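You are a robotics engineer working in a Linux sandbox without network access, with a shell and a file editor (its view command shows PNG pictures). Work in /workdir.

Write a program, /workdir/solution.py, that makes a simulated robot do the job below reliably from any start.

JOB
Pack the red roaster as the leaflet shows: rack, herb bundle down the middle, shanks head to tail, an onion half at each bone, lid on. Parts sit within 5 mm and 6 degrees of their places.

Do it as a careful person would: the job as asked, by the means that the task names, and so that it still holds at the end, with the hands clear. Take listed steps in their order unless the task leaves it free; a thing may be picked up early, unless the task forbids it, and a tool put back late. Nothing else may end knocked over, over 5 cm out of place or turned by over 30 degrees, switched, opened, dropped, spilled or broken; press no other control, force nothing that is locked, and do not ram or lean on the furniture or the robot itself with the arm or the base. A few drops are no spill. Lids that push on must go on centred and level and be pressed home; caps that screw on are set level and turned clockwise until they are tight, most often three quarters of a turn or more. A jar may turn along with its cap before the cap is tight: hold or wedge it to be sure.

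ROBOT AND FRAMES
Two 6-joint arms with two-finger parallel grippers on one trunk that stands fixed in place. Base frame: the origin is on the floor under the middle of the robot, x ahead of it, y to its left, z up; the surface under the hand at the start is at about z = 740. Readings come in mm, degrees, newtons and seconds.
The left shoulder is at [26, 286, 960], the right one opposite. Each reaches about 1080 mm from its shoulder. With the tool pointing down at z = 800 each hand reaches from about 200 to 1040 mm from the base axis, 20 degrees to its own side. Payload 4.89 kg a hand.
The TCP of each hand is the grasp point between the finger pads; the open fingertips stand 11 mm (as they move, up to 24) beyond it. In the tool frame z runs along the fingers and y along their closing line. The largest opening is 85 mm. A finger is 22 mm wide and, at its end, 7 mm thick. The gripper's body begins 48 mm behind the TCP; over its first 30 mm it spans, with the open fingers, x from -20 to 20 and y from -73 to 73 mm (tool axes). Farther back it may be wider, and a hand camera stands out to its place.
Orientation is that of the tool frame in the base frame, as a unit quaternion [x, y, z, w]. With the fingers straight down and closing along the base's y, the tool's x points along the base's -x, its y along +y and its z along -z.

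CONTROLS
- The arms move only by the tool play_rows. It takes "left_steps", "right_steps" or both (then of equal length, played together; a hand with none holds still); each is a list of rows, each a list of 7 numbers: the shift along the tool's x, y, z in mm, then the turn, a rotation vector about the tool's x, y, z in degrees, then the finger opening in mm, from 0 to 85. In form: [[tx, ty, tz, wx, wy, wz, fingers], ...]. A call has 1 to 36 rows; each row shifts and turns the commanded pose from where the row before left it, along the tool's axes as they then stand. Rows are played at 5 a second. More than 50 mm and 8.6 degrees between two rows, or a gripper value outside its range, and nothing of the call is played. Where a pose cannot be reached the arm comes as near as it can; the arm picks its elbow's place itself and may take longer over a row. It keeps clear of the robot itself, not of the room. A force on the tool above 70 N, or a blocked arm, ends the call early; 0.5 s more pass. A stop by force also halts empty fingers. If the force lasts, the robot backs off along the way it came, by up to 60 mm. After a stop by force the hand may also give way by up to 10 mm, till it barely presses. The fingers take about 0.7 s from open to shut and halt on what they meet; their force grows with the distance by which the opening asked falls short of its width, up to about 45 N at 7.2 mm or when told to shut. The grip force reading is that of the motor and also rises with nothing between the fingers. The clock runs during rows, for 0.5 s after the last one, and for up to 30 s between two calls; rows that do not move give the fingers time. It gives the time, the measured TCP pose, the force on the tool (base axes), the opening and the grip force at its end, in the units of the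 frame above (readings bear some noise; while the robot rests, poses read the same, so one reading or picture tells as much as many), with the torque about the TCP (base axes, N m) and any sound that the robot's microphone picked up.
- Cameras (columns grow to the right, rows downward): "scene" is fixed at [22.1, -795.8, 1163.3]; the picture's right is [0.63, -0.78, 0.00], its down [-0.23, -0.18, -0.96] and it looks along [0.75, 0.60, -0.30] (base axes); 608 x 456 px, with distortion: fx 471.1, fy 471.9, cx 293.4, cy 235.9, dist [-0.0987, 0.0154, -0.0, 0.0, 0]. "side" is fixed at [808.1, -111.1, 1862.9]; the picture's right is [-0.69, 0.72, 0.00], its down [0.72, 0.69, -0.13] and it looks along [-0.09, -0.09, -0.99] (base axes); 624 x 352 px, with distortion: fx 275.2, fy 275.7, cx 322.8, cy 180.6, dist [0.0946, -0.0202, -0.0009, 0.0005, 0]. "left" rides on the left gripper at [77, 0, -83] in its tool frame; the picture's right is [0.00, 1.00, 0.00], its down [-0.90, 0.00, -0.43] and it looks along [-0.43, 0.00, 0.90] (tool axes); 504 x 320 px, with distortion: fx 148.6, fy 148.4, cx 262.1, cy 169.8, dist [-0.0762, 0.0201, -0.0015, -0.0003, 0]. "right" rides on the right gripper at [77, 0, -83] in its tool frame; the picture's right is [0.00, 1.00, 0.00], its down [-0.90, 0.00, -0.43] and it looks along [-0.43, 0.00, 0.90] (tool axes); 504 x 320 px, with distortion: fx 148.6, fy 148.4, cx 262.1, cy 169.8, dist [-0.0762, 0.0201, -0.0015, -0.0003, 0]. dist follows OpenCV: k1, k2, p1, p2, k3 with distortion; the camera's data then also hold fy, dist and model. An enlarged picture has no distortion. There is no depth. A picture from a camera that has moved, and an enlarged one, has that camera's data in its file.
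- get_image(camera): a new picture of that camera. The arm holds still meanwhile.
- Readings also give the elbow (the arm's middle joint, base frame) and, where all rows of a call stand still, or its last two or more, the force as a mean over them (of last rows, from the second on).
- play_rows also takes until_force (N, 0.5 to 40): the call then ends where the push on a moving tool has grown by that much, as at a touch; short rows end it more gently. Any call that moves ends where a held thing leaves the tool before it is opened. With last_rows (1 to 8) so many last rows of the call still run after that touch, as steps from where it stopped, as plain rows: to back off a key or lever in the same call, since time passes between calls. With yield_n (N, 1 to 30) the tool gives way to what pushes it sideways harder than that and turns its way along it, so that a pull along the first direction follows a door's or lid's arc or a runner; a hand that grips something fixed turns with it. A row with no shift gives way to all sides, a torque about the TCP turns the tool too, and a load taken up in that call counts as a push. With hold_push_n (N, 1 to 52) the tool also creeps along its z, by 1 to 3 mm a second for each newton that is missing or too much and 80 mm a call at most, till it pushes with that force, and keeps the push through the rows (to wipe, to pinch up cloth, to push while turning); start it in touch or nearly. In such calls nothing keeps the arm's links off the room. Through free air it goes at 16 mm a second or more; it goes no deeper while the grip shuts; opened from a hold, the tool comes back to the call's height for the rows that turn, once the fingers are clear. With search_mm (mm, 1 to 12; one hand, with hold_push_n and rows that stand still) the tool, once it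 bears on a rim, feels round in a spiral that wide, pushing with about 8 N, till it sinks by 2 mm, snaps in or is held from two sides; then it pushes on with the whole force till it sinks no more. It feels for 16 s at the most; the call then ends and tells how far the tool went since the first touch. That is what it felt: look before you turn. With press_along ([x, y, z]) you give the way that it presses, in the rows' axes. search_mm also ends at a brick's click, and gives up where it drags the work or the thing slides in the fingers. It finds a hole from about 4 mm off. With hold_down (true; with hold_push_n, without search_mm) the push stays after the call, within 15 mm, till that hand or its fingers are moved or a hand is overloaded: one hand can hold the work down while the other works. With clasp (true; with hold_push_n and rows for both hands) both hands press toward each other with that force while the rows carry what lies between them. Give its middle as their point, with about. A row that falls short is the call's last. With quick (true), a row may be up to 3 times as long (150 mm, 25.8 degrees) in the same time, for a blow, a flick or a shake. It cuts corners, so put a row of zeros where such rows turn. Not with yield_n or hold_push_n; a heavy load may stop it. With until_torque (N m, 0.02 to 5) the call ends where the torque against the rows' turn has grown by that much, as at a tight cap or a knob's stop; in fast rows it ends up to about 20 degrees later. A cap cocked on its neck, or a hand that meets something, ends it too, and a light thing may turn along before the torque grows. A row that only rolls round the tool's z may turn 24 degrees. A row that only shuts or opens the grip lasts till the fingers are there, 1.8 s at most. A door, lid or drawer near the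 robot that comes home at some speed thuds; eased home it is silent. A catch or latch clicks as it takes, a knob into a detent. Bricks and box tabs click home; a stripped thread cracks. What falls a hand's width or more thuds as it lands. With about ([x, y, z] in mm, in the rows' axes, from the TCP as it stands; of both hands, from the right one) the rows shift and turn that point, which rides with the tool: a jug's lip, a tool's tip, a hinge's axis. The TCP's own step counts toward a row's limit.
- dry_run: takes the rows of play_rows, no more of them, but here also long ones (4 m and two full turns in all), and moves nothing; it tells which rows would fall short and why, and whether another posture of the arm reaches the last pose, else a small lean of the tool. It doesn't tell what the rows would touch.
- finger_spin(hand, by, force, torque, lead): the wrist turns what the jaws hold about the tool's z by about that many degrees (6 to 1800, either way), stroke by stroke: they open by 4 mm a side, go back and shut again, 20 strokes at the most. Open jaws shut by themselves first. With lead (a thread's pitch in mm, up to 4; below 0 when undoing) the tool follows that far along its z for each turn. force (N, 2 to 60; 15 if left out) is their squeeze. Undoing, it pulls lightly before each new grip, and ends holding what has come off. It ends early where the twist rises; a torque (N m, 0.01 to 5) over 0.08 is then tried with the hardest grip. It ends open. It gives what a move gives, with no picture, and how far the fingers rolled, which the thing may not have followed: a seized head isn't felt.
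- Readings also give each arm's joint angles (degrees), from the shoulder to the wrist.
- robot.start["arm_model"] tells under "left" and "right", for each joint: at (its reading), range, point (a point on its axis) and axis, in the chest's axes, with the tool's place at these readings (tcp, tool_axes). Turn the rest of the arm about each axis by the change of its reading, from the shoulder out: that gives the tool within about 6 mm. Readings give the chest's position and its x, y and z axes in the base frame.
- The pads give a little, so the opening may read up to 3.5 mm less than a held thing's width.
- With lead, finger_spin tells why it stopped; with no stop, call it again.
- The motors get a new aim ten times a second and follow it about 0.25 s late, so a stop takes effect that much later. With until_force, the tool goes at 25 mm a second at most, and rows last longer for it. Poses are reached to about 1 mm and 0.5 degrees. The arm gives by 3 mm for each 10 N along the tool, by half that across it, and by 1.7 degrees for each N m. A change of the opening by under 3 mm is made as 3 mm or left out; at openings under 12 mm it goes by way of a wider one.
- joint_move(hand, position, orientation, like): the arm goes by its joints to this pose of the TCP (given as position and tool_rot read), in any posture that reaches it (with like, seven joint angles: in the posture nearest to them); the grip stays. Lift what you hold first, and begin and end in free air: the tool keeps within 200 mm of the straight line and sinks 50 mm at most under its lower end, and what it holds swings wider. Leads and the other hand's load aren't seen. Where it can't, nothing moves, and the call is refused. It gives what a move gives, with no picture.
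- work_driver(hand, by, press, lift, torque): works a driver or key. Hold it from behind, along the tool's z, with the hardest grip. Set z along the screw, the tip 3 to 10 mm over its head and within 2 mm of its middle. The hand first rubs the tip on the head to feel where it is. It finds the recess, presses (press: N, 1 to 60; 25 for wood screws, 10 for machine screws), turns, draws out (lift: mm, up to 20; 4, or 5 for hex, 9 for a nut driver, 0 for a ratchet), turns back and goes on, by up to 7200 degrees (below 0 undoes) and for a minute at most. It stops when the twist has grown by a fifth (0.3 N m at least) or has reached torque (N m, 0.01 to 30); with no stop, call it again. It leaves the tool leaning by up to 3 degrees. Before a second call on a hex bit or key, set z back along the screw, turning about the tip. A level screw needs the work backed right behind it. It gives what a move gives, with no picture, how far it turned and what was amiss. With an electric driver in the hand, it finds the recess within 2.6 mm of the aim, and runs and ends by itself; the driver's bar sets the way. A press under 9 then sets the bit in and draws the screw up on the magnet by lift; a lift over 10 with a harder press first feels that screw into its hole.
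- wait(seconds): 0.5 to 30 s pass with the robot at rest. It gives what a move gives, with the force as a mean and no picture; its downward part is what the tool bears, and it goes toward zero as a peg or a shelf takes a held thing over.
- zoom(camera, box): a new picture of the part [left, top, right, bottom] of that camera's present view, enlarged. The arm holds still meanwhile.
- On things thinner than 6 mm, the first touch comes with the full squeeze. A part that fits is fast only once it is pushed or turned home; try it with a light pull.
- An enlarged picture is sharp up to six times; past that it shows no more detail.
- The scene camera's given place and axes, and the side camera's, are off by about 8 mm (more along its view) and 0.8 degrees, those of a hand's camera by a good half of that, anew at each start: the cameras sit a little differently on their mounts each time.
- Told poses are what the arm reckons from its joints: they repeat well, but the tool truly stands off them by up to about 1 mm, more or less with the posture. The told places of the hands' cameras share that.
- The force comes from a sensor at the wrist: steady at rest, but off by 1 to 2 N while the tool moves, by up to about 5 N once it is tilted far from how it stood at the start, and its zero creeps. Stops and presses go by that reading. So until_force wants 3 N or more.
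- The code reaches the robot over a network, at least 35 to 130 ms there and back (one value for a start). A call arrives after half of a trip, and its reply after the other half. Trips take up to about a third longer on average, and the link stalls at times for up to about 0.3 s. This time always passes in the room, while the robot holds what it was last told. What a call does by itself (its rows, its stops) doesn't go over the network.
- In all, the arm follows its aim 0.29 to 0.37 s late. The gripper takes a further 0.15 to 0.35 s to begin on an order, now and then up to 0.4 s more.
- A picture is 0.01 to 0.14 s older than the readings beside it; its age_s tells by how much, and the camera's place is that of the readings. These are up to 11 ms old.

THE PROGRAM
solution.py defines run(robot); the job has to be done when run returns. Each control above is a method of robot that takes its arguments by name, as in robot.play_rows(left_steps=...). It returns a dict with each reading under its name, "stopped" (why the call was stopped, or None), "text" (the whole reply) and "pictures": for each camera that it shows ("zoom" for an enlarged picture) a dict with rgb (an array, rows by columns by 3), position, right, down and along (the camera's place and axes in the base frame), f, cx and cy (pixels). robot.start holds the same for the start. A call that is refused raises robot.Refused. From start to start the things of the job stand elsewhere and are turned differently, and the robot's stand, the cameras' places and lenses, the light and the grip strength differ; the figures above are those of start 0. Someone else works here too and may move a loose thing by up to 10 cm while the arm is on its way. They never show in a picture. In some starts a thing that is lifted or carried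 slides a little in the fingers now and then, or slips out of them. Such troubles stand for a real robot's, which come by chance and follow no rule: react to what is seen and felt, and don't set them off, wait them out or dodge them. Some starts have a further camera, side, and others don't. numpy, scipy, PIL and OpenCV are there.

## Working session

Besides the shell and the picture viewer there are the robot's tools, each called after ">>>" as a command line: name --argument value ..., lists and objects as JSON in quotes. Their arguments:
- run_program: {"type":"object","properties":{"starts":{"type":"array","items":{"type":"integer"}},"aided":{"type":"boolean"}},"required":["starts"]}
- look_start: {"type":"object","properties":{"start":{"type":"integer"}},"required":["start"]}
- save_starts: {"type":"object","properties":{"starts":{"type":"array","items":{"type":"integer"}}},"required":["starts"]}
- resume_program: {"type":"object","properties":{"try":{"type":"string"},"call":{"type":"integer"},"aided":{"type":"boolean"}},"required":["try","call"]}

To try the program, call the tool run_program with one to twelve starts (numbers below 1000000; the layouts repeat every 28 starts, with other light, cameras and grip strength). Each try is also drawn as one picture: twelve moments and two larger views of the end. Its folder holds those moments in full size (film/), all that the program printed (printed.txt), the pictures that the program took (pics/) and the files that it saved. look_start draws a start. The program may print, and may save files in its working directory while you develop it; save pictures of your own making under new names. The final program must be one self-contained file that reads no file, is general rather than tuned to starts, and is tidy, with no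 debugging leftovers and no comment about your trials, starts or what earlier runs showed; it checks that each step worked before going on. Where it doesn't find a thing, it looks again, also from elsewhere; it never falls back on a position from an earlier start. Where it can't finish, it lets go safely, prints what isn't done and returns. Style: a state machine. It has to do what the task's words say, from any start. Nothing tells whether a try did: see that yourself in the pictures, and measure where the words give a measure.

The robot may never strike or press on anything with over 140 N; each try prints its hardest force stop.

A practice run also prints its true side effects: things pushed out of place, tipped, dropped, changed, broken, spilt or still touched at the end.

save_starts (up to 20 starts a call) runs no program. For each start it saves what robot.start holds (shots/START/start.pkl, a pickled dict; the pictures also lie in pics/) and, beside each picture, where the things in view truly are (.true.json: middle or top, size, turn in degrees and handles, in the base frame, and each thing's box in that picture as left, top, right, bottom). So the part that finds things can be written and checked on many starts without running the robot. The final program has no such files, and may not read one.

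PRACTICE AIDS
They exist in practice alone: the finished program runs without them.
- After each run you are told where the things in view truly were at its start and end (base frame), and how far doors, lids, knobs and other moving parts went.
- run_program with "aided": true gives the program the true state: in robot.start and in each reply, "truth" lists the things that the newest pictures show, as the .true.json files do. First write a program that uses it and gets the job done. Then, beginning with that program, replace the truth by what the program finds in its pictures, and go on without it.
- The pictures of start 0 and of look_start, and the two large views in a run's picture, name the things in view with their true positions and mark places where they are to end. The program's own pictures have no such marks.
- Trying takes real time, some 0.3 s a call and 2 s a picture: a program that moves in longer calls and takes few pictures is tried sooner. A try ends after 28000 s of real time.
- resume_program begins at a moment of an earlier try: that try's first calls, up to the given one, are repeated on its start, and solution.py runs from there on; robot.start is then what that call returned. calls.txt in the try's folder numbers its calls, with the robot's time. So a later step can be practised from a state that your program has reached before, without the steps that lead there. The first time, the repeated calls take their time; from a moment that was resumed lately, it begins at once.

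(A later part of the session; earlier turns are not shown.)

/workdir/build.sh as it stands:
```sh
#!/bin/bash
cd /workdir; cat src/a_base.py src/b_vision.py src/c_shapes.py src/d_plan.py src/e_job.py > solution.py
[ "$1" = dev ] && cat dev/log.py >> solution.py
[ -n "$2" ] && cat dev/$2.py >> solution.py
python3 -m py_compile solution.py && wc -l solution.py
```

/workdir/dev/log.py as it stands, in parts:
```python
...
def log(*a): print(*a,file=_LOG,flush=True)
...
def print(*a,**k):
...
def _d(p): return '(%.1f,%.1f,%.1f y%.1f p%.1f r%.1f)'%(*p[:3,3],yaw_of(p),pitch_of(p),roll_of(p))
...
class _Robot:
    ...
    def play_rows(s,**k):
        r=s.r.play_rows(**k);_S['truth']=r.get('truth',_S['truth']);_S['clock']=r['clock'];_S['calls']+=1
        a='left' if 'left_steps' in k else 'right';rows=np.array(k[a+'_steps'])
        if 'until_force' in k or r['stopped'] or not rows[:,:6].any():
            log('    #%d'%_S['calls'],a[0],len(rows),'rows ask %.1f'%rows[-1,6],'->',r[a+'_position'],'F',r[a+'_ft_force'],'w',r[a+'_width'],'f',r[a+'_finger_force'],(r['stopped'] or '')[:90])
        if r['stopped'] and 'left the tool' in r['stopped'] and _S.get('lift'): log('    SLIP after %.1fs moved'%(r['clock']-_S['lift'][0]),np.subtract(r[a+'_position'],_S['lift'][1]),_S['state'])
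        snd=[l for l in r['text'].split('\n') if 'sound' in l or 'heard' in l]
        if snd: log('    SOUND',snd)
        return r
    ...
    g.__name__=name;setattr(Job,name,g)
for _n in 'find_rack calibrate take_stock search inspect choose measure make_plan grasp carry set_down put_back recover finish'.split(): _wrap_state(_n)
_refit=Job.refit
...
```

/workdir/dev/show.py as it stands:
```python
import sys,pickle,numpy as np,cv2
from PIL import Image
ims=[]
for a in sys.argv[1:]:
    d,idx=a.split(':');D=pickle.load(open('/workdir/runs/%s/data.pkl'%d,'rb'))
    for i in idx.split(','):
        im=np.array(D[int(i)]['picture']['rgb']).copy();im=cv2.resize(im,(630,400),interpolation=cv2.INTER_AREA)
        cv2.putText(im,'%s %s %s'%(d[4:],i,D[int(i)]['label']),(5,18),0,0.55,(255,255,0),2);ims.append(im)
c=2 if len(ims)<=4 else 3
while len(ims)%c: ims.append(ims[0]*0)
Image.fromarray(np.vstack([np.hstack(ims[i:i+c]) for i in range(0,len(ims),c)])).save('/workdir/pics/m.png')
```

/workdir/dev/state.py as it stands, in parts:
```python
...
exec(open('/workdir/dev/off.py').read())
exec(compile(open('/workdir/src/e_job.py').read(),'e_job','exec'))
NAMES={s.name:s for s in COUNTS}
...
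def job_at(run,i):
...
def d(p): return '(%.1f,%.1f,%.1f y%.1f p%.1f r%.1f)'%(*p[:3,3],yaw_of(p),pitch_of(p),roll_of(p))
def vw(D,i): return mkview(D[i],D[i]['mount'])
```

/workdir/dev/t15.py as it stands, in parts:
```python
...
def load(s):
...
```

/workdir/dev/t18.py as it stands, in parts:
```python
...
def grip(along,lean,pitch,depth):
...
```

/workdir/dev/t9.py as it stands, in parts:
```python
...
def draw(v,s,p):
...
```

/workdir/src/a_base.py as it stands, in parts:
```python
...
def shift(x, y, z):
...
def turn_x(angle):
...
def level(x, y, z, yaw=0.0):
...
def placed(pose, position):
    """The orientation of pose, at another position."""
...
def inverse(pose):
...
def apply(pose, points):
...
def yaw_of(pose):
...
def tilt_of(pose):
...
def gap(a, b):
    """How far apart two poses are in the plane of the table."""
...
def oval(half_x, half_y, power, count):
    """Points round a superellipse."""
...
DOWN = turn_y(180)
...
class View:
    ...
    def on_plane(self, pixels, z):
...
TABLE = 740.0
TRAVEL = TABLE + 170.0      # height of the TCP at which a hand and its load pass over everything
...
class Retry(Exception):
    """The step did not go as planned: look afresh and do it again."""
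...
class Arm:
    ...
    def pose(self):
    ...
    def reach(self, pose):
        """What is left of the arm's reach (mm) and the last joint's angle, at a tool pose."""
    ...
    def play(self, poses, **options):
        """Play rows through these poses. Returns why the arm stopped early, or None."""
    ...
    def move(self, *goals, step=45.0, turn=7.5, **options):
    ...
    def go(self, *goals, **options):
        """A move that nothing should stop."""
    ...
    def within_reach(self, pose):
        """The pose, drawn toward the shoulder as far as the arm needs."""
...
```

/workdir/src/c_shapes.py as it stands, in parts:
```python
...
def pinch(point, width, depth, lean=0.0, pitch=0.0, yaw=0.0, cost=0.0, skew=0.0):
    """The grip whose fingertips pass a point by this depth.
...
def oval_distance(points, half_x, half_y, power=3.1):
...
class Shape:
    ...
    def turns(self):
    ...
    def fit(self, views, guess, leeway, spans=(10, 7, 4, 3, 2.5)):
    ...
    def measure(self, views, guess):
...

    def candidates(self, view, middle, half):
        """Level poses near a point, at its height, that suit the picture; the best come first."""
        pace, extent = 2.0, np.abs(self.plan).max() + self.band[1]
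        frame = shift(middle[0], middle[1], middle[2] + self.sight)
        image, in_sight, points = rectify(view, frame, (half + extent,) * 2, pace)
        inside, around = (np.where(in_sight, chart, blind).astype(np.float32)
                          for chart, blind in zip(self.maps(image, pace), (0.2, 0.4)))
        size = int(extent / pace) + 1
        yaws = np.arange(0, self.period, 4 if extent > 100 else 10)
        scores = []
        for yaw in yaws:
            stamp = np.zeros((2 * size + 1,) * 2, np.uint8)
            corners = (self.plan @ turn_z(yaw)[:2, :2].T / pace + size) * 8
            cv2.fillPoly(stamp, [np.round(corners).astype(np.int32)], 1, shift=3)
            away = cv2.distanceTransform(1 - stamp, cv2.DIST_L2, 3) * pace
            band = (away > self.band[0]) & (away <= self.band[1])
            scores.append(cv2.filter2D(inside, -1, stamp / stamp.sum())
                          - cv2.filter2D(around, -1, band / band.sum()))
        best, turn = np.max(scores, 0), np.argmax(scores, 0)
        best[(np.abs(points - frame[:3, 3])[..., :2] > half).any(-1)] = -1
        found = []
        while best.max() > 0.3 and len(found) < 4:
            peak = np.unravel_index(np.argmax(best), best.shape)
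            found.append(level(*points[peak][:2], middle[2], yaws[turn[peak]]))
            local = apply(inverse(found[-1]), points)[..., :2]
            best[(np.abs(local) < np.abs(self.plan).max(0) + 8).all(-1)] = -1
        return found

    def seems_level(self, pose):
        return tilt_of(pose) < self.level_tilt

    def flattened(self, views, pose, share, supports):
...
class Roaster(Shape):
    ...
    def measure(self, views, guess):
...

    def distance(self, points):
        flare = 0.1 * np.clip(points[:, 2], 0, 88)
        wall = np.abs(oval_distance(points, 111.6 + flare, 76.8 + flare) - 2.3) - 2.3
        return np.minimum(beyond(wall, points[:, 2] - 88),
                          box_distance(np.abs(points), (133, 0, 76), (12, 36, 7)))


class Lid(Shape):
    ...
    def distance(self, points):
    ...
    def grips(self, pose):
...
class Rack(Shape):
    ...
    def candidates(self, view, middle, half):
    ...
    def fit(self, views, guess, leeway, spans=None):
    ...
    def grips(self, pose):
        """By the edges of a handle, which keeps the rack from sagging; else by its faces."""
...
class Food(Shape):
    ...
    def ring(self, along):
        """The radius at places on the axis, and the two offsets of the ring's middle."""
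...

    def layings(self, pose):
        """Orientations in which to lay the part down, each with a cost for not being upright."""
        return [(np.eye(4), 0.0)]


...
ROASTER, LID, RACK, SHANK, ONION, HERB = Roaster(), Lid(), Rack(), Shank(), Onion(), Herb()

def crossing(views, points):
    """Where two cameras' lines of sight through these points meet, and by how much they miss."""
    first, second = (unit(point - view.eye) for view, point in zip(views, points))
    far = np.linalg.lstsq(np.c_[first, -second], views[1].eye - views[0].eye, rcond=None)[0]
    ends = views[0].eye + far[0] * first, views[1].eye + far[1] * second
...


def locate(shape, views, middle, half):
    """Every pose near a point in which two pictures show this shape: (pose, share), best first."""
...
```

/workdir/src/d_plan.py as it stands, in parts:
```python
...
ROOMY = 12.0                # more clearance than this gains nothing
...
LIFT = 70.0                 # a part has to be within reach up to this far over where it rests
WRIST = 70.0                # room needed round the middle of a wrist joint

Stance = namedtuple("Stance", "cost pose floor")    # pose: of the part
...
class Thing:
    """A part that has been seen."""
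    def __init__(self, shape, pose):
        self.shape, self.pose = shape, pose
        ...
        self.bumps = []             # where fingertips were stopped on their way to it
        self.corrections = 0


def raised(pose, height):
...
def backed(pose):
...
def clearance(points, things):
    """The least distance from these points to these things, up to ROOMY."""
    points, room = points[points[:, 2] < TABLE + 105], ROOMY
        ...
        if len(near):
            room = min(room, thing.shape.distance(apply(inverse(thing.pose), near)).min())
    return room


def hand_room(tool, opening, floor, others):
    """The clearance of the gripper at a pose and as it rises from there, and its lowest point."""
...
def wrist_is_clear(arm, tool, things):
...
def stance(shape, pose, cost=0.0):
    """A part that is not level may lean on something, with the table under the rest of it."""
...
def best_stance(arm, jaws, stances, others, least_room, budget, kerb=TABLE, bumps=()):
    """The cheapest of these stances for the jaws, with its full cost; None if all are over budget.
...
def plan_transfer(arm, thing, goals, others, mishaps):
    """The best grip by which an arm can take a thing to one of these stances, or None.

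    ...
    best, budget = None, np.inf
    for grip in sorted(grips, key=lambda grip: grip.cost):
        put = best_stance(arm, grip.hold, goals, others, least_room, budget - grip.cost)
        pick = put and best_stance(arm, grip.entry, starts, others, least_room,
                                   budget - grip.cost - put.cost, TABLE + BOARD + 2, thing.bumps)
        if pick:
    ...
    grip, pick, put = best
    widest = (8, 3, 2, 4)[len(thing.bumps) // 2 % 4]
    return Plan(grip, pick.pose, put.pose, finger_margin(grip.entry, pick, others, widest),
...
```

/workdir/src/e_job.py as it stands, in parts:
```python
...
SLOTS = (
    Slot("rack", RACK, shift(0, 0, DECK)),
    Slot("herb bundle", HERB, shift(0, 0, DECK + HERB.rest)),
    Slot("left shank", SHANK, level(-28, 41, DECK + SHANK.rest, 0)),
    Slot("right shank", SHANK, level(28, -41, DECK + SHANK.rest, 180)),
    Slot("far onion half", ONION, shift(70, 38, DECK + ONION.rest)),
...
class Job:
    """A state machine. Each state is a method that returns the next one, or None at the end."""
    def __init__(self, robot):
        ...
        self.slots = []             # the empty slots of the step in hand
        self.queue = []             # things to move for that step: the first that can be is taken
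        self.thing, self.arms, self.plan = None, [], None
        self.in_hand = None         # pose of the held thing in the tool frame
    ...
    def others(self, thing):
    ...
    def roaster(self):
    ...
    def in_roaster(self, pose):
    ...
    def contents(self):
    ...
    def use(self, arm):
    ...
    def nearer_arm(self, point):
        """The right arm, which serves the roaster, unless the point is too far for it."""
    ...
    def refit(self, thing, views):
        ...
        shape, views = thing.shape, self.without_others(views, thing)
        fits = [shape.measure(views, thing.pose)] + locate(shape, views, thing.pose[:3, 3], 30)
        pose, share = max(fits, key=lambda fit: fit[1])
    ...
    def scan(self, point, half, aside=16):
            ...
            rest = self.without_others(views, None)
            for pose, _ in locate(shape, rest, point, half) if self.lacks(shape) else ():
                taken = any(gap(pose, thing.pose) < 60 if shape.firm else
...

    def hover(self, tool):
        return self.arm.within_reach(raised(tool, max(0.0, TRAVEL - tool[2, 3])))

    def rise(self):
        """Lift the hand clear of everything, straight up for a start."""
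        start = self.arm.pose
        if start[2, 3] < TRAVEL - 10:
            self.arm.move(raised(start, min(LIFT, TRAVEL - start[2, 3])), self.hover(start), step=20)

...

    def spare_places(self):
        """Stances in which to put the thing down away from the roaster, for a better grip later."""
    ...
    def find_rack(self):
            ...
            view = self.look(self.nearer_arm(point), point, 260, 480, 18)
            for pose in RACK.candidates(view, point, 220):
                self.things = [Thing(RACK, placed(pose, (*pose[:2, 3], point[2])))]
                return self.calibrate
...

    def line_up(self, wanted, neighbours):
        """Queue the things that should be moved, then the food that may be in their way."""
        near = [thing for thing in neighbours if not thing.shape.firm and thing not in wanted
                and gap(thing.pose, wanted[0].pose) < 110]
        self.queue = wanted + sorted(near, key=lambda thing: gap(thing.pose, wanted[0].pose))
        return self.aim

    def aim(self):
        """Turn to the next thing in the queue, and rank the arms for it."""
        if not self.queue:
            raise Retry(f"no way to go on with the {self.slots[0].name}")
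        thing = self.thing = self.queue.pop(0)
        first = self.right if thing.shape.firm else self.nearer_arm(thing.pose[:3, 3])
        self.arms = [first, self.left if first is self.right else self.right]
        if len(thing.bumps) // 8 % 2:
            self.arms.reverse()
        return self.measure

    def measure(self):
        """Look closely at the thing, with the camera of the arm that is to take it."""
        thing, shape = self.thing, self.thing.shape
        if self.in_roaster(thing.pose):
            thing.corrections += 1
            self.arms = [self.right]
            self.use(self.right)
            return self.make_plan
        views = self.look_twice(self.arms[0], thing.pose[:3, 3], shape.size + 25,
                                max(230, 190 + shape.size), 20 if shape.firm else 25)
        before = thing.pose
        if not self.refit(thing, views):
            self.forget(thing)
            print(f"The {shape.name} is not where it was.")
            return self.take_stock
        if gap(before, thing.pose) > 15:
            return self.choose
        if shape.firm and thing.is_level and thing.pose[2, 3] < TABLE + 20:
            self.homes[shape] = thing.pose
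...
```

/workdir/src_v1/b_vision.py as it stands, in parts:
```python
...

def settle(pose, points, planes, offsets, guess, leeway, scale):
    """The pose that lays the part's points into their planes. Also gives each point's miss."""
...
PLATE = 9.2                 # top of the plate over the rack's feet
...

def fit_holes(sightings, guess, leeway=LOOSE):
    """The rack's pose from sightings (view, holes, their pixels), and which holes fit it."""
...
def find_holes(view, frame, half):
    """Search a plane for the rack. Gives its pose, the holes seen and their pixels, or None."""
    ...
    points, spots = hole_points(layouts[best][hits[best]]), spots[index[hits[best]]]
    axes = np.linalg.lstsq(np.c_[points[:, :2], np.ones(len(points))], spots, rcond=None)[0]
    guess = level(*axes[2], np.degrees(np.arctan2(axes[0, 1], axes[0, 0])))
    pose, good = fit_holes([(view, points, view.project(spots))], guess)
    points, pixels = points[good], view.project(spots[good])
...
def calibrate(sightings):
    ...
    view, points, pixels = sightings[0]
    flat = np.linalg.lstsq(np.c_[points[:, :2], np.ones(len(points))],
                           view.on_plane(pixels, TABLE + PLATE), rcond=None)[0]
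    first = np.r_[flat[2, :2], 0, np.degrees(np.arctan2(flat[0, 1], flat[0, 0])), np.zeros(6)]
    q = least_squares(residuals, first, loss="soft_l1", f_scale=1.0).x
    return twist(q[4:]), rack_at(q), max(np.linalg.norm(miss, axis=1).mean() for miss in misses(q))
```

```bash
cd /workdir && python3 dev/sum.py runs/024_* | cut -c1-300 | awk '/==/{n=0} n++<22' | sed 's/scan(\])//g'; grep -n "SLIP" -A8 runs/024_start76/log.txt | cut -c1-150 | head -12;  python3 dev/show.py 024_start76:20,21,22,23
```

```text
== runs/024_start10
 =0
c37 p17 rack m[ 1.3,-1.1,0.0 y-0.3 t0] x-79.0 room 12.0/3.2 R g0.93 f28.9 c0.87 h0.5 =1
c59 p23 herb m[ -1.2,0.9,-0.0 y-0.7 t0] x-0.0 room 12.0/12.0 L g0.95 f11.8 c0.96 h-3.1
c78 p27 herb m[ 0.9,-0.3,0.0 y-0.7 t0] x-0.0 room 12.0/12.0 R g0.92 f12.8 c0.91 h-0.3 =2
c102 p34 shank m[ 1.1,-0.8,0.0 y1.6 t0] x7.0 room 12.0/1.5 R g0.99 f17.2 c0.90 h-0.2 =3
c126 p41 shank m[ 1.5,1.6,0.0 y-0.4 t0] x-24.0 room 12.0/12.0 R g0.98 f16.6 c0.96 h0.1
c145 p45 shank m[ 1.1,0.5,0.0 y-0.8 t0] x7.0 room 12.0/1.4 R g0.87 f17.4 <SLIP forced at [ -0.    0.  115.6]> <the held thing left the tool> scan('shank ERR(0.8,-0.4,-2.5 y-0.7 t65)']) !shank~[0.3,-0.1,-0.1 y-0.6 t65] =2
c166 p52 shank
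c166 p52 shank x-27.5 room 3.2/12.0 R g0.82 f21.3 c0.71 h0.4 =2
c184 p56 shank
c184 p56 herb <no way to go on with the herb bundle> =2
c188 p58 shank x10.1 room -0.3/12.0 R g0.91 <the fingers did not get to the shank> =2
c199 p61 shank x10.1 room -0.3/12.0 R g0.93 <the fingers did not get to the shank> =2
c210 p64 shank x10.1 room -0.2/12.0 R g0.92 <the fingers did not get to the shank> =2
c221 p67 shank x7.1 room -0.9/12.0 R g0.92 <the fingers did not get to the shank> =2
c232 p70 shank x5.6 room -1.2/12.0 R g0.95 <the fingers did not get to the shank> =2
c243 p73 shank x14.4 room -0.8/12.0 R g0.94 <the fingers did not get to the shank> =2
c254 p76 shank x17.6 room -0.8/12.0 R g0.91 <the fingers did not get to the shank> =2
c265 p79 shank x8.9 room -1.1/12.0 R g0.90 <the fingers did not get to the shank> =2
c276 p82 shank x12.7 room -0.6/12.0 R g0.95 <the fingers did not get to the shank> =2
c287 p85 shank x14.4 room -0.8/12.0 R g0.97 <the fingers did not get to the shank> =2
== runs/024_start30
 =0
c41 p19 rack m[ -0.0,-0.1,0.0 y-0.5 t0] x-79.0 room 12.0/3.2 R g0.95 f32.7 <SLIP forced at [-21.2  80.4 100.4]> <the held thing left the tool>   scan('rack ERR(-0.6,-0.4,0.5 y-0.6 t0)']) !rack~[-0.4,-0.3,0.8 y-0.6 t0] =0
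c70 p30 rack x-79.0 room 12.0/3.2 R g0.95 f32.4 c0.89 h0.1 =1   scan('herb bundle ERR(-1.5,-1.2,2.1 y0.0 t0)']) =1
c104 p42 herb m[ 1.2,1.3,-0.0 y0.1 t0] x-0.0 room 12.0/12.0 L g0.99 f16.2 c0.98 h-2.2
c123 p46 herb m[ 0.1,-0.9,0.0 y-0.3 t0] x-0.0 room 12.0/12.0 R g0.94 f14.8 c0.88 <SLIP forced at [ 0.   0.  58.3]> <the held thing left the tool> scan('herb bundle ERR(-0.0,-0.6,0.6 y-0.4 t119)']) =1
c151 p55 herb x-0.0 room 9.8/12.0 R g0.91 f15.2 c0.87 h0.4 =2
c170 p60 shank m[ -0.4,-0.7,0.0 y0.5 t0] x7.0 room 12.0/1.4 R g0.96 f21.7 <SLIP forced at [ -6.8  59.  114.9]> <the held thing left the tool> scan('shank ERR(-1.2,-1.1,1.3 y0.0 t110)']) =2
c191 p67 shank m[~ -1.1,-0.5,4.3 y-0.0 t110] x-14.0 room 12.0/12.0 R g0.75 f18.5 c0.87 h1.4
c211 p71 shank m[~ 0.1,0.8,1.5 y0.7 t62] x-14.0 room 12.0/12.0 R g0.94 f18.6 c0.93 h1.2
c230 p75 shank m[ -0.7,-1.2,0.0 y-0.2 t0] x4.0 room 12.0/1.0 R g0.99 f18.1 c0.87 h-0.3 =3
c254 p82 shank m[~ 0.5,0.9,0.3 y-0.1 t81] x-24.0 room 12.0/12.0 R g0.69 f18.5 c0.99 h1.3
c273 p86 shank m[~ -1.1,0.1,1.7 y-0.1 t53] x-14.0 room 12.0/11.7 R g0.97 f18.3 c0.97 h2.3
c292 p90 shank m[ 0.2,0.1,0.0 y0.1 t0] x7.0 room 12.0/1.4 R g0.88 f17.6 c0.72 h-0.5 =4
c315 p97 onion m[ 0.3,0.0,0.0 y0.0 t0] x-2.1 room 12.0/0.8 R g0.82 f28.6 c0.76 <SLIP forced at [-0. -0. 70.]> <the held thing left the tool> scan('onion half ERR(-0.3,-0.7,0.6 y0.0 t0)']) =5
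c342 p106 onion m[ -0.4,0.1,0.0 y0.0 t0] x-2.1 room 12.0/1.0 R g1.00 f28.6 <SLIP forced at [ -0.    0.  124.5]> <the held thing left the tool> scan('onion half ERR(-0.5,-0.8,0.2 y0.0 t0)']) =5
c363 p113 onion x-0.5 room 0.6/2.2 R g0.94 f31.5 c0.82 h4.5 =6
c382 p118 lid m[ 0.1,-0.5,0.0 y-0.1 t0] x-0.0 room 12.0/12.0 R g1.00 f32.7 <SLIP forced at [-0.  -0.  32.7]> <the held thing left the tool> scan('lid ERR(-0.0,-0.6,0.3 y-0.3 t0)']) =7 <The roaster is packed.>
END t=826 real 1013 setbacks 6 transfers 17 pics 125
== runs/024_start64
 =0
c41 p19 rack m[ -0.6,-0.5,0.0 y-0.1 t0] x-79.0 room 12.0/3.2 R g0.97 f44.2 c0.91 h-0.5 =1
c63 p25 herb m[ -1.0,-0.5,0.0 y0.2 t0] x-3.4 room 12.0/12.0 L g0.92 f16.9 c0.78 h-1.9
c82 p29 herb m[ -1.0,0.1,-0.0 y0.1 t1] x-0.0 room 12.0/12.0 R g0.94 f12.4 c0.85 h-2.8 =2
c106 p36 shank m[ -0.4,-0.6,0.0 y-0.1 t0] x4.0 room 12.0/1.1 R g0.93 f20.9 c0.91 h-0.3 =3
c130 p43 shank m[~ -0.7,-2.9,4.3 y-4.0 t110] x-24.0 room 12.0/12.0 R g0.53 f20.4 c0.95 h0.3
c148 p47 shank m[~ -1.0,-1.1,0.9 y0.4 t85] x-27.4 room 12.0/12.0 R g0.83 f19.9 c0.86 h1.3
c167 p51 shank m[ -0.8,0.9,0.0 y0.4 t0]
c171 p53 shank m[ -0.6,1.1,0.0 y0.5 t0] x7.0 room 12.0/1.4 R g0.91 f20.7 c0.71 h-0.4 =4
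c194 p60 onion m[ -0.3,0.4,0.0 y0.0 t0] x-2.1 room 12.0/1.0 R g1.00 f35.3 c0.87 h0.0 =5
c217 p67 onion m[ -0.3,0.6,0.0 y0.0 t0] x-0.5 room 12.0/1.2 R g0.90 f34.9 <SLIP forced at [ -4.4  57.5 123.1]> <SOUND ['heard: thud']> <the held thing left the tool> scan('onion half ERR(-0.3,0.3,0.4 y0.0 t180)']) =5
c238 p74 onion m[~ -0.2,0.6,1.3 y0.0 t180] x-7.3 room 12.0/12.0 R g1.00 f27.0 c0.98 h0.8
c256 p78 onion m[~ -0.6,0.0,0.8 y0.0 t120] x-13.8 room 12.0/12.0 R g1.00 f26.7 c0.57 h-0.0
c274 p82 onion m[ -0.1,-0.2,0.0 y0.0 t0] x-2.1 room 12.0/0.2 R g0.81 f35.1 <SLIP forced at [ -0.   -0.  124.7]> <SOUND ['heard: thud']> <the held thing left the tool> scan('onion half ERR(-1.1,-0.3,0.6 y0.0 t0)']) =5
c295 p89 onion x-2.1 room 0.1/0.1 R g0.78 f26.0 c0.82 h0.3 =6
c314 p94 lid m[ -0.5,-0.0,-0.0 y-0.1 t0] x-0.0 room 12.0/12.0 R g0.97 f44.3 <SLIP forced at [  1.2 -29.5  32.6]> <the held thing left the tool> scan('lid ERR(-0.3,-3.1,13.9 y-0.1 t7)']) !lid~[-0.5,-3.2,13.5 y-0.0 t7] =6
c335 p101 lid x-0.0 room 12.0/12.0 R g0.94 f45.2 h0.3 =7 <The roaster is packed.>
END t=788 real 963 setbacks 3 transfers 16 pics 105
== runs/024_start76
 =0
c41 p19 rack m[ 0.4,0.6,0.0 y-0.0 t0] x-79.0 room 12.0/3.2 R g0.97 f20.8 <SLIP forced at [ -6.3 102.2 100.3]> <the held thing left the tool>   =0               =0    s
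END t=296 real 359 setbacks 1 transfers 4 pics 88
32:    SLIP forced at [ -6.3 102.2 100.3]
33-    #53 r 4 rows ask 40.0 -> [812.4, -80.8, 909.6] F [0.7, -0.3, -0.7] w 40.3 f 0.2 
34-    #54 r 3 rows ask 0.0 -> [812.4, -80.8, 909.6] F [0.4, -0.2, -0.8] w 0.0 f 14.1 
35-Setback: the held thing left the tool
36-RECOVER t=97 call 54 pic 22 rack right
37-TAKE_STOCK t=97 call 54 pic 22 rack right
38-   scan [891. -78.] 240 right 7s []
39-   scan [891. -78.] 130 right 5s []
40-   stock shank (819.9,151.6,777.1 y2.4 p-0.1 r-3.0)
```

View /workdir/pics/m.png

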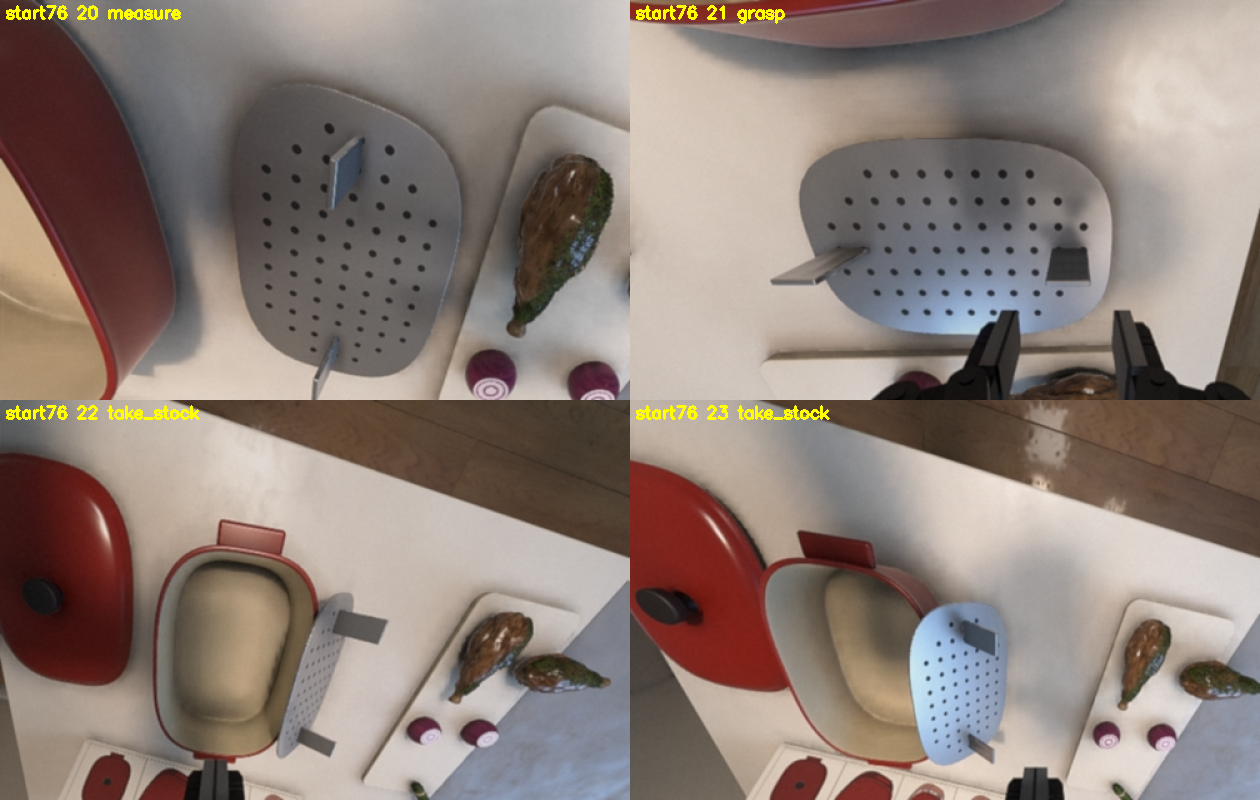

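```bash
cd /workdir && grep -n "call 188" -B7 -A28 runs/024_start10/log.txt | cut -c1-200 | head -60;  python3 dev/show.py 024_start10:56,57,58,61
```

```text
210-INSPECT t=414 call 184 pic 56 herb bundle right
211-   refit herb bundle True level (776.7,-158.1,762.2 y7.5 p0.0 r-0.0)  ERR(0.7,-0.1,0.2 y-1.5 t0) share 0.85 free (776.8,-158.1,762.4 y7.5 p0.9 r0.0) flat 0.85
212-   refit shank True level (750.8,-135.6,779.2 y-0.3 p0.0 r0.0)  ERR(0.8,-1.6,0.2 y0.7 t0) share 0.71 free (751.3,-135.4,779.7 y0.3 p3.2 r-3.0) flat 0.72
213-   roaster (779.7,-176.5,740.0 y-0.0 p-0.0 r0.0)  ERR(0.7,-0.5,0.0 y-0.0 t0) filled ['rack', 'left shank']
214-   in: rack (0.7,-0.2,13.2 y0.1 p0.0 r-0.0) TRUE (0.0,0.0,13.2 y0.0 p-0.0 r0.0) t0
215-   in: herb bundle (-3.0,18.4,22.2 y7.5 p0.0 r0.0) TRUE (-3.0,18.0,22.0 y-171.0 p-0.0 r0.0) t0
216-   in: shank (-28.9,40.9,39.2 y-0.3 p0.0 r-0.0) TRUE (-29.0,42.0,39.0 y-1.0 p-0.0 r0.0) t0
217:CHOOSE t=432 call 188 pic 58 herb bundle right
218:MEASURE t=432 call 188 pic 58 shank right
219:MAKE_PLAN t=432 call 188 pic 58 shank right
220-   plan hold (10.1,2.0,15.6 y-0.0 p10.0 r-0.0) w44.1 goal (850.0,15.1,766.0 y-60.0 p-0.0 r0.0) margins 2 8 room -0.3/12.0
221:GRASP t=432 call 188 pic 58 shank right
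222-    #190 r 14 rows ask 48.1 -> [772.0, -132.9, 854.3] F [-0.4, -0.3, -0.3] w 48.0 f 0.0 
223-   fit1 shank pic 58 share 0.91 delta [ 0.1  0.3 -0.2 -0.   0.   0.3]  ERR(0.9,-1.3,-0.0 y1.1 t0) guess  ERR(0.8,-1.6,0.2 y0.7 t0)
224-    #192 r 25 rows ask 48.1 -> [764.6, -133.0, 810.4] F [-0.8, -1.2, 1.4] w 48.0 f 0.0 stopped in row 21 (right hand): the force on the tool changed by as much as was asked; the
225-Setback: the fingers did not get to the shank
226-RECOVER t=451 call 192 pic 59 shank right
227-    #193 r 3 rows ask 54.0 -> [764.7, -133.3, 810.7] F [-0.2, -2.1, 0.9] w 54.0 f 0.0 
228-TAKE_STOCK t=456 call 195 pic 59 shank right
229-   stock onion half (844.0,253.5,766.8 y0.0 p-2.9 r-1.5)
230-   stock onion half (906.7,156.4,766.5 y0.0 p-1.6 r-0.7)
231-   stock roaster (779.7,-176.5,740.0 y-0.0 p-0.0 r0.0)
232-   stock lid (800.5,-389.3,739.7 y4.4 p0.2 r1.1)
233-   stock rack (780.4,-176.7,753.2 y0.1 p-0.0 r-0.0)
234-   stock herb bundle (776.7,-158.1,762.2 y7.5 p0.0 r-0.0)
235-   stock shank (750.8,-135.6,779.2 y-0.3 p0.0 r0.0)
236-   stock shank (710.0,15.2,768.5 y-30.0 p-0.3 r48.5)
237-INSPECT t=456 call 195 pic 59 shank right
238-   refit herb bundle True level (776.8,-158.0,762.2 y7.5 p0.0 r-0.0)  ERR(0.8,0.0,0.2 y-1.5 t0) share 0.88 free (776.9,-157.9,761.1 y7.6 p0.2 r0.0) flat 0.88
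239-   refit shank True level (750.9,-135.5,779.2 y-0.3 p0.0 r-0.0)  ERR(0.9,-1.5,0.2 y0.7 t0) share 0.68 free (751.0,-135.1,778.3 y0.1 p1.7 r-3.0) flat 0.68
240-   roaster (779.7,-176.4,740.0 y0.0 p-0.0 r-0.0)  ERR(0.7,-0.4,0.0 y0.0 t0) filled ['rack', 'left shank']
241-   in: rack (0.7,-0.2,13.2 y0.1 p0.0 r-0.0) TRUE (0.0,0.0,13.2 y0.0 p-0.0 r0.0) t0
242-   in: herb bundle (-3.0,18.4,22.2 y7.5 p0.0 r0.0) TRUE (-3.0,18.0,22.0 y-171.0 p-0.0 r0.0) t0
243-   in: shank (-28.8,40.9,39.2 y-0.3 p0.0 r0.0) TRUE (-29.0,42.0,39.0 y-1.0 p-0.0 r0.0) t0
244-CHOOSE t=459 call 199 pic 61 shank right
245-MEASURE t=459 call 199 pic 61 shank right
246-MAKE_PLAN t=459 call 199 pic 61 shank right
247-   plan hold (10.1,2.0,15.6 y0.0 p10.0 r0.0) w44.1 goal (850.0,15.1,766.0 y-60.0 p-0.0 r0.0) margins 2 8 room -0.3/12.0
248-GRASP t=459 call 199 pic 61 shank right
249-    #201 r 15 rows ask 48.1 -> [770.9, -133.8, 854.0] F [-0.3, -0.8, 0.0] w 48.0 f 0.0 
```

View /workdir/pics/m.png

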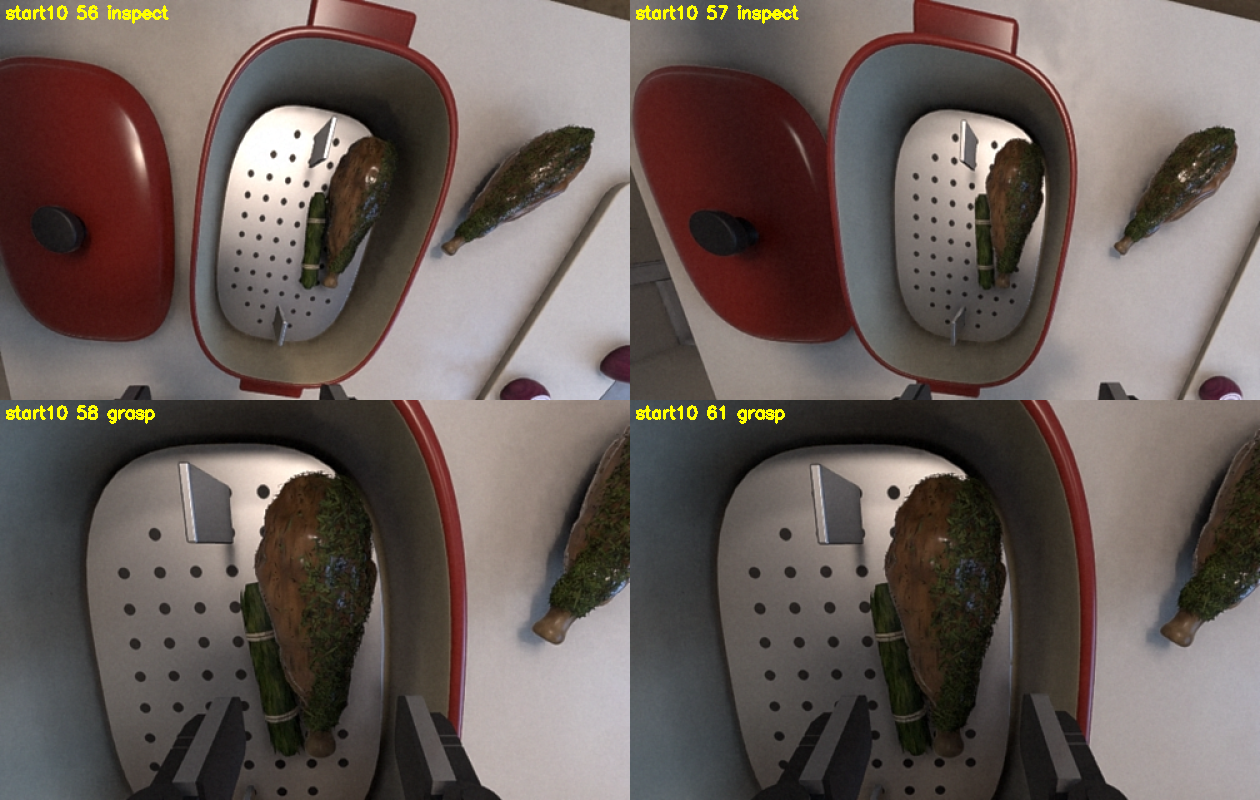

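```bash
cd /workdir && python3 - <<'EOF'
p='/workdir/src/c_shapes.py';s=open(p).read()
s=s.replace('''    def distance(self, points):
        flare = 0.1 * np.clip(points[:, 2], 0, 88)
        wall = np.abs(oval_distance(points, 111.6 + flare, 76.8 + flare) - 2.3) - 2.3
''','''    def distance(self, points):
        """Points have to keep to the side of the wall that the lowest of them is on."""
        flare = 0.1 * np.clip(points[:, 2], 0, 88)
        outside = oval_distance(points, 111.6 + flare, 76.8 + flare) - 2.3
        wall = outside * np.sign(outside[np.argmin(points[:, 2])]) - 2.3
''')
s=s.replace('''    def seems_level(self, pose):
        return tilt_of(pose) < self.level_tilt
''','''    def guesses(self, views, middle, half):
        """Poses near a point at which the candidates of two pictures meet."""
        lift = np.array([0, 0, self.sight])
        for support in self.supports if np.ptp(self.supports) > 20 else [np.mean(self.supports)]:
            place = middle[0], middle[1], TABLE + support + self.rest
            for pair in itertools.product(*(self.candidates(view, place, half) for view in views)):
                point, miss = crossing(views, [pose[:3, 3] + lift for pose in pair])
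                if miss < 10 and -20 < point[2] - self.sight - place[2] < 90:
                    yield placed(pair[0], point - lift)

    def locate(self, views, middle, half):
        """Every pose near a point in which two pictures show the part: (pose, share), best first."""
        fits = [self.measure(views, guess) for guess in self.guesses(views, middle, half)]
        return sorted((fit for fit in fits if fit[1] > self.least_share
                       and fit[0][2, 3] > TABLE + self.rest - 8), key=lambda fit: -fit[1])

    def seems_level(self, pose):
        return tilt_of(pose) < self.level_tilt
''')
a=s.index('def crossing(views, points):')
cross=s[a:s.index('def locate(shape')]
s=s[:a].rstrip('\n')+'\n'
s=s.replace('''    def candidates(self, view, middle, half):
        found = find_holes(view, shift(*middle), (half + self.size,) * 2)
        return [found[0]] if found else []
''','''    def guesses(self, views, middle, half):
        """The first pose that any picture gives: flat on the table, higher up, or leaning."""
        planes = [shift(0, 0, PLATE), shift(0, 0, 80)] + [
            level(0, 0, 55, yaw) @ turn_x(40) for yaw in (0, 180, 90, 270)]
        for plane, view in itertools.product(planes, views):
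            found = find_holes(view, shift(*middle[:2], TABLE) @ plane, (half + self.size,) * 2)
            if found:
                return [found[0]]
        return []
''')
s=s.replace('''    def layings(self, pose):
        """Orientations in which''','''    def ridge(self, pose):
        """Points along the top of the part as it lies."""
        along = np.linspace(-0.6, 0.6, 5) * self.profile[-1, 0]
        radius, y, z = self.ring(along)
        points = apply(pose @ self.axis, np.c_[along, y, z])
        points[:, 2] = np.minimum(points[:, 2] + radius, apply(pose, self.points)[:, 2].max())
        return points

    def layings(self, pose):
        """Orientations in which''')
open(p,'w').write(s)

p='/workdir/src/b_vision.py';s=open(p).read()
s=s.replace('def settle(pose,',cross+'def settle(pose,')
s=s.replace('''    axes = np.linalg.lstsq(np.c_[points[:, :2], np.ones(len(points))], spots, rcond=None)[0]
    guess = level(*axes[2], np.degrees(np.arctan2(axes[0, 1], axes[0, 0])))
''','''    guess = frame @ flat_fit(points, apply(inverse(frame), spots))
''')
s=s.replace('''def fit_holes(''','''def flat_fit(points, spots):
    """The level pose that lays these points of the rack on these spots."""
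    axes = np.linalg.lstsq(np.c_[points[:, :2], np.ones(len(points))], spots, rcond=None)[0]
    return level(*axes[2], np.degrees(np.arctan2(axes[0, 1], axes[0, 0])))


def fit_holes(''')
s=s.replace('''    flat = np.linalg.lstsq(np.c_[points[:, :2], np.ones(len(points))],
                           view.on_plane(pixels, TABLE + PLATE), rcond=None)[0]
    first = np.r_[flat[2, :2], 0, np.degrees(np.arctan2(flat[0, 1], flat[0, 0])), np.zeros(6)]
''','''    flat = flat_fit(points, view.on_plane(pixels, TABLE + PLATE))
    first = np.r_[flat[:2, 3], 0, yaw_of(flat), np.zeros(6)]
''')
open(p,'w').write(s)

p='/workdir/src/d_plan.py';s=open(p).read()
s=s.replace('''    """The least distance from these points to these things, up to ROOMY."""''','''    """The least distance from these points to these things, up to ROOMY. Firm things give less."""''')
s=s.replace('''            room = min(room, thing.shape.distance(apply(inverse(thing.pose), near)).min())
''','''            least = thing.shape.distance(apply(inverse(thing.pose), near)).min()
            room = min(room, least, 2 * least if thing.shape.firm else least)
''')
s=s.replace('''    for grip in sorted(grips, key=lambda grip: grip.cost):
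''','''    for grip in sorted(grips, key=lambda grip: grip.cost):
        if grip.cost >= budget:
            break
''')
s=s.replace("widest = (8, 3, 2, 4)[len(thing.bumps) // 2 % 4]","widest = (8, 3, 2)[len(thing.bumps) // 2 % 3]")
s+='''

def plan_nudge(arm, thing, others, target, mishaps):
    """Where to press the shut fingers on a piece of food, and the way to draw it; or None."""
    chance = np.random.default_rng(mishaps)
    points = apply(thing.pose, thing.shape.points[::7])
    way = max(oval(NUDGE, NUDGE, 2, 16), key=lambda way: clearance(points + way, others)
              - 0.05 * gap(shift(*way) @ thing.pose, target) + chance.uniform(0, 0.3 * mishaps))
    tops = [Stance(0.02 * gap(shift(*top), thing.pose) + chance.uniform(0, 0.2 * mishaps),
                   level(*top, yaw), TABLE)
            for top in thing.shape.ridge(thing.pose) for yaw in range(0, 360, 30)]
    presses = []
    for lean, pitch in itertools.product((0, -12, 12), (0, -15, 15, -30, 30)):
        jaws = pinch((0, 0, 0), 0.0, 0.0, lean, pitch).hold
        press = best_stance(arm, jaws, tops, others, 0.5, np.inf)
        if press:
            presses.append((press.cost, press.pose @ jaws.tool))
    return (min(presses, key=lambda press: press[0])[1], way) if presses else None
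'''
s=s.replace('''WRIST = 70.0 ''','''NUDGE = 36.0                # how far the fingers draw a thing that they cannot grip
WRIST = 70.0 ''')
open(p,'w').write(s)

p='/workdir/src/e_job.py';s=open(p).read()
s=s.replace("locate(shape, views, thing.pose[:3, 3], 30)","shape.locate(views, thing.pose[:3, 3], 30)").replace("locate(shape, rest, point, half)","shape.locate(rest, point, half)")
s=s.replace('''            for pose in RACK.candidates(view, point, 220):
''','''            for pose in RACK.guesses([view], point, 220):
''')
s=s.replace('''    def hover(self, tool):
        return self.arm.within_reach(raised(tool, max(0.0, TRAVEL - tool[2, 3])))
''','''    def hover(self, tool):
        """The tool pose over this one at which the hand and its load pass over everything."""
        rise = max(0.0, TRAVEL - tool[2, 3])
        if self.in_hand is not None:
            lowest = apply(tool @ self.in_hand, self.thing.shape.points)[:, 2].min()
            rise = max(rise, TABLE + 112 - lowest)
        return self.arm.within_reach(raised(tool, rise))
''')
a=s.index('    def line_up(');b=s.index('    def measure(self):')
s=s[:a]+'''    def line_up(self, wanted, neighbours):
        """Line up the things that should be moved, then the food that may be in their way."""
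        def away(thing):
            return gap(thing.pose, wanted[0].pose)

        self.line = wanted + sorted((thing for thing in neighbours if thing not in wanted
                                     and not thing.shape.firm and away(thing) < 110), key=away)
        self.queue = [thing for thing in self.line if len(thing.bumps) < 6]
        return self.aim

    def aim(self):
        """Turn to the next thing in the queue, and rank the arms for it."""
        if not self.queue:
            return self.nudge
        thing = self.thing = self.queue.pop(0)
        first = self.right if thing.shape.firm else self.nearer_arm(thing.pose[:3, 3])
        self.arms = [first, self.left if first is self.right else self.right]
        return self.measure

    def nudge(self):
        """Nothing in the line can be gripped: draw a piece of food toward free room."""
        for thing in self.line:
            thing.bumps = []
        food = [thing for thing in self.line if not thing.shape.firm]
        thing = min(food, key=lambda thing: (thing.nudges, thing.shape.rest), default=None)
        if thing:
            thing.nudges += 1
            is_inside = self.in_roaster(thing.pose)
            self.use(self.right if is_inside else self.nearer_arm(thing.pose[:3, 3]))
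            target = self.roaster.pose if is_inside else shift(*self.spots[0][0])
            plan = plan_nudge(self.arm, thing, self.others(thing), target, self.mishaps)
            if plan:
                self.draw(*plan)
        raise Retry(f"no grip on the {self.line[0].shape.name}")

'''+s[b:]
s=s.replace('''    def spare_places(self):''','''    def draw(self, tool, way):
        """Touch a thing with the shut fingers at a tool pose, and draw it along under them."""
        arm = self.arm
        arm.asked = 0.0
        arm.go(self.hover(tool))
        arm.go(raised(tool, 8), step=4.0, until_force=5.0)
        if arm.move(raised(tool, -6), step=0.8, until_force=3.5):
            arm.play([shift(*way * part) @ arm.pose for part in np.linspace(0, 1, 19)], hold_push_n=5.0)
        self.rise()

    def spare_places(self):''')
s=s.replace('''        self.queue = []             # things to move for that step: the first that can be is taken
''','''        self.line = []              # things to move for that step, of which one is enough
        self.queue = []             # those of them that have not been tried yet
''')
open(p,'w').write(s)
p='/workdir/src/d_plan.py';s=open(p).read()
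s=s.replace("        self.corrections = 0\n","        self.corrections = self.nudges = 0\n")
open(p,'w').write(s)
p='/workdir/dev/log.py';s=open(p).read()
s=s.replace("choose measure make_plan","choose nudge measure make_plan")
s+='''_draw=Job.draw
def _draw2(s,tool,way): log('   draw',_d(tool@DOWN),way);_draw(s,tool,way)
Job.draw=_draw2
'''
s=s.replace("if 'until_force' in k or","if 'until_force' in k or 'hold_push_n' in k or")
open(p,'w').write(s)
EOF
cat > dev/t35.py <<'EOF'
exec(open('/workdir/dev/state.py').read())
j,D=job_at('024_start10',58)
for t in j.contents():
    if t.shape.firm: continue
    j.thing=t
    for m in (0,3):
        t0=time.time();p=plan_transfer(j.right,t,j.spare_places(),j.others(t),m);print(t.shape.name,m,p and (d(p.start@p.grip.hold.tool@DOWN),hand_room(p.start@p.grip.hold.tool,p.grip.hold.width+4,0,j.others(t))),'%.1fs'%(time.time()-t0))
        t0=time.time();p=plan_nudge(j.right,t,j.others(t),j.roaster.pose,m);print('  nudge',p and (d(inverse(j.roaster.pose)@p[0]@DOWN),p[1]),'%.1fs'%(time.time()-t0))
D=pickle.load(open('/workdir/runs/024_start76/data.pkl','rb'))
for i,half in ((22,240),(24,130)):
    t0=time.time();V=[vw(D,i),vw(D,i+1)]
    print([(d(p),s) for p,s in RACK.locate(V,np.array([891,-78,765.]),half)],time.time()-t0,[t for t in D[i]['truth'] if 'rack' in t['name']])
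j,D=job_at('024_start76',26);t=j.thing=Thing(RACK,RACK.locate(V,np.array([891,-78,765.]),half)[0][0])
p=plan_transfer(j.right,t,[stance(RACK,j.roaster.pose@SLOTS[0].pose@k) for k in RACK.turns()],j.things,1);print(p and (d(p.start@p.grip.hold.tool@DOWN),d(p.goal@p.grip.hold.tool@DOWN),p.grip.hold.width))
V=[vw(D,40),vw(D,41)];t0=time.time();print(RACK.locate(V,np.array([891,300,765.]),160),time.time()-t0)
EOF
python3 dev/t35.py
```

```text
herb bundle 0 None 3.2s
  nudge ('(18.9,15.7,53.9 y93.2 p-14.7 r-12.4)', array([ -0., -36.,   0.])) 0.6s
herb bundle 3 None 2.6s
  nudge ('(26.0,9.3,51.5 y-53.1 p29.3 r13.8)', array([ 13.78, -33.26,   0.  ])) 0.5s
shank 0 None 4.2s
  nudge ('(-28.9,42.4,82.3 y0.0 p0.0 r-0.0)', array([33.26, 13.78,  0.  ])) 0.5s
shank 3 None 4.2s
  nudge ('(-28.9,42.4,82.3 y-30.0 p0.0 r-0.0)', array([33.26, 13.78,  0.  ])) 0.4s
[] 1.748835563659668 [{'name': 'roasting rack', 'centre': [892.0, -46.0, 814.0], 'size': [149.0, 219.0, 62.0], 'yaw': -84.0, 'tilt': 52, 'foot_top_z': [736.0, 892.0]}]
[('(894.3,-62.7,800.6 y6.3 p-0.1 r-51.9)', np.float64(0.7950819672131147))] 0.5539283752441406 [{'name': 'roasting rack', 'centre': [892.0, -46.0, 814.0], 'size': [149.0, 219.0, 62.0], 'yaw': -84.0, 'tilt': 52, 'foot_top_z': [736.0, 892.0]}]
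None
[] 1.0275309085845947
```

```bash
cd /workdir && cat >> dev/t35.py <<'EOF'
for g in RACK.grips(t.pose):
    for k in RACK.turns():
        tool=t.pose@k@g.hold.tool;goal=j.roaster.pose@SLOTS[0].pose@k@g.hold.tool
        print(d(tool@DOWN),np.array([j.right.reach(q) for q in(tool,raised(tool,70),backed(tool))]).ravel(),hand_room(tool,g.hold.width+4,TABLE,j.things),wrist_is_clear(j.right,tool,j.things),'|',np.array(j.right.reach(goal)),hand_room(goal,g.hold.width+4,TABLE,j.things))
EOF
python3 dev/t35.py | tail -8 | sed 's/np.float64//g' | cut -c1-260
```

```text
(810.9,-27.7,835.1 y-83.8 p-51.9 r0.1) [ -21.75 -125.78  -30.52 -125.78  -54.07 -129.05] (12.0, (811.7633978173322)) True | [128.06 -92.31] ((3.165650406592249), (785.502648505821))
(967.9,-10.3,835.3 y96.2 p51.9 r-0.1) [-156.7    58.76 -163.91   58.76 -184.71   55.65] (12.0, (811.9373006537112)) True | [-27.8   88.08] ((3.165650406592249), (785.5047693874185))
(810.9,-27.7,835.1 y96.2 p51.9 r-0.1) [-21.75  54.22 -30.52  54.22 -54.07  50.95] (12.0, (811.7633978173322)) True | [128.06  87.69] ((3.165650406592249), (785.502648505821))
(967.9,-10.3,835.3 y-83.8 p-51.9 r0.1) [-156.7  -121.24 -163.91 -121.24 -184.71 -124.35] (12.0, (811.9373006537112)) True | [-27.8  -91.92] ((3.165650406592249), (785.5047693874185))
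(812.3,-39.9,825.4 y6.3 p-0.1 r-51.9) [-13.87 -34.88 -21.83 -34.88 -45.36 -38.23] (12.0, (800.5627334224574)) True | [129.95  -2.31] (12.0, (769.1167567740167))
(969.3,-22.5,825.6 y-173.7 p0.1 r51.9) [-149.92  149.61 -156.41  149.61 -177.13  146.44] (12.0, (800.7366362588364)) True | [-26.25 178.08] (12.0, (769.1188776556143))
(812.3,-39.9,825.4 y-173.7 p0.1 r51.9) [-13.87 145.12 -21.83 145.12 -45.36 141.77] (12.0, (800.5627334224574)) True | [129.95 177.69] (12.0, (769.1167567740167))
(969.3,-22.5,825.6 y6.3 p-0.1 r-51.9) [-149.92  -30.39 -156.41  -30.39 -177.13  -33.56] (12.0, (800.7366362588364)) True | [-26.25  -1.92] (12.0, (769.1188776556143))
```

```bash
cd /workdir && ./build.sh dev drop
```

```text
1924 solution.py
```

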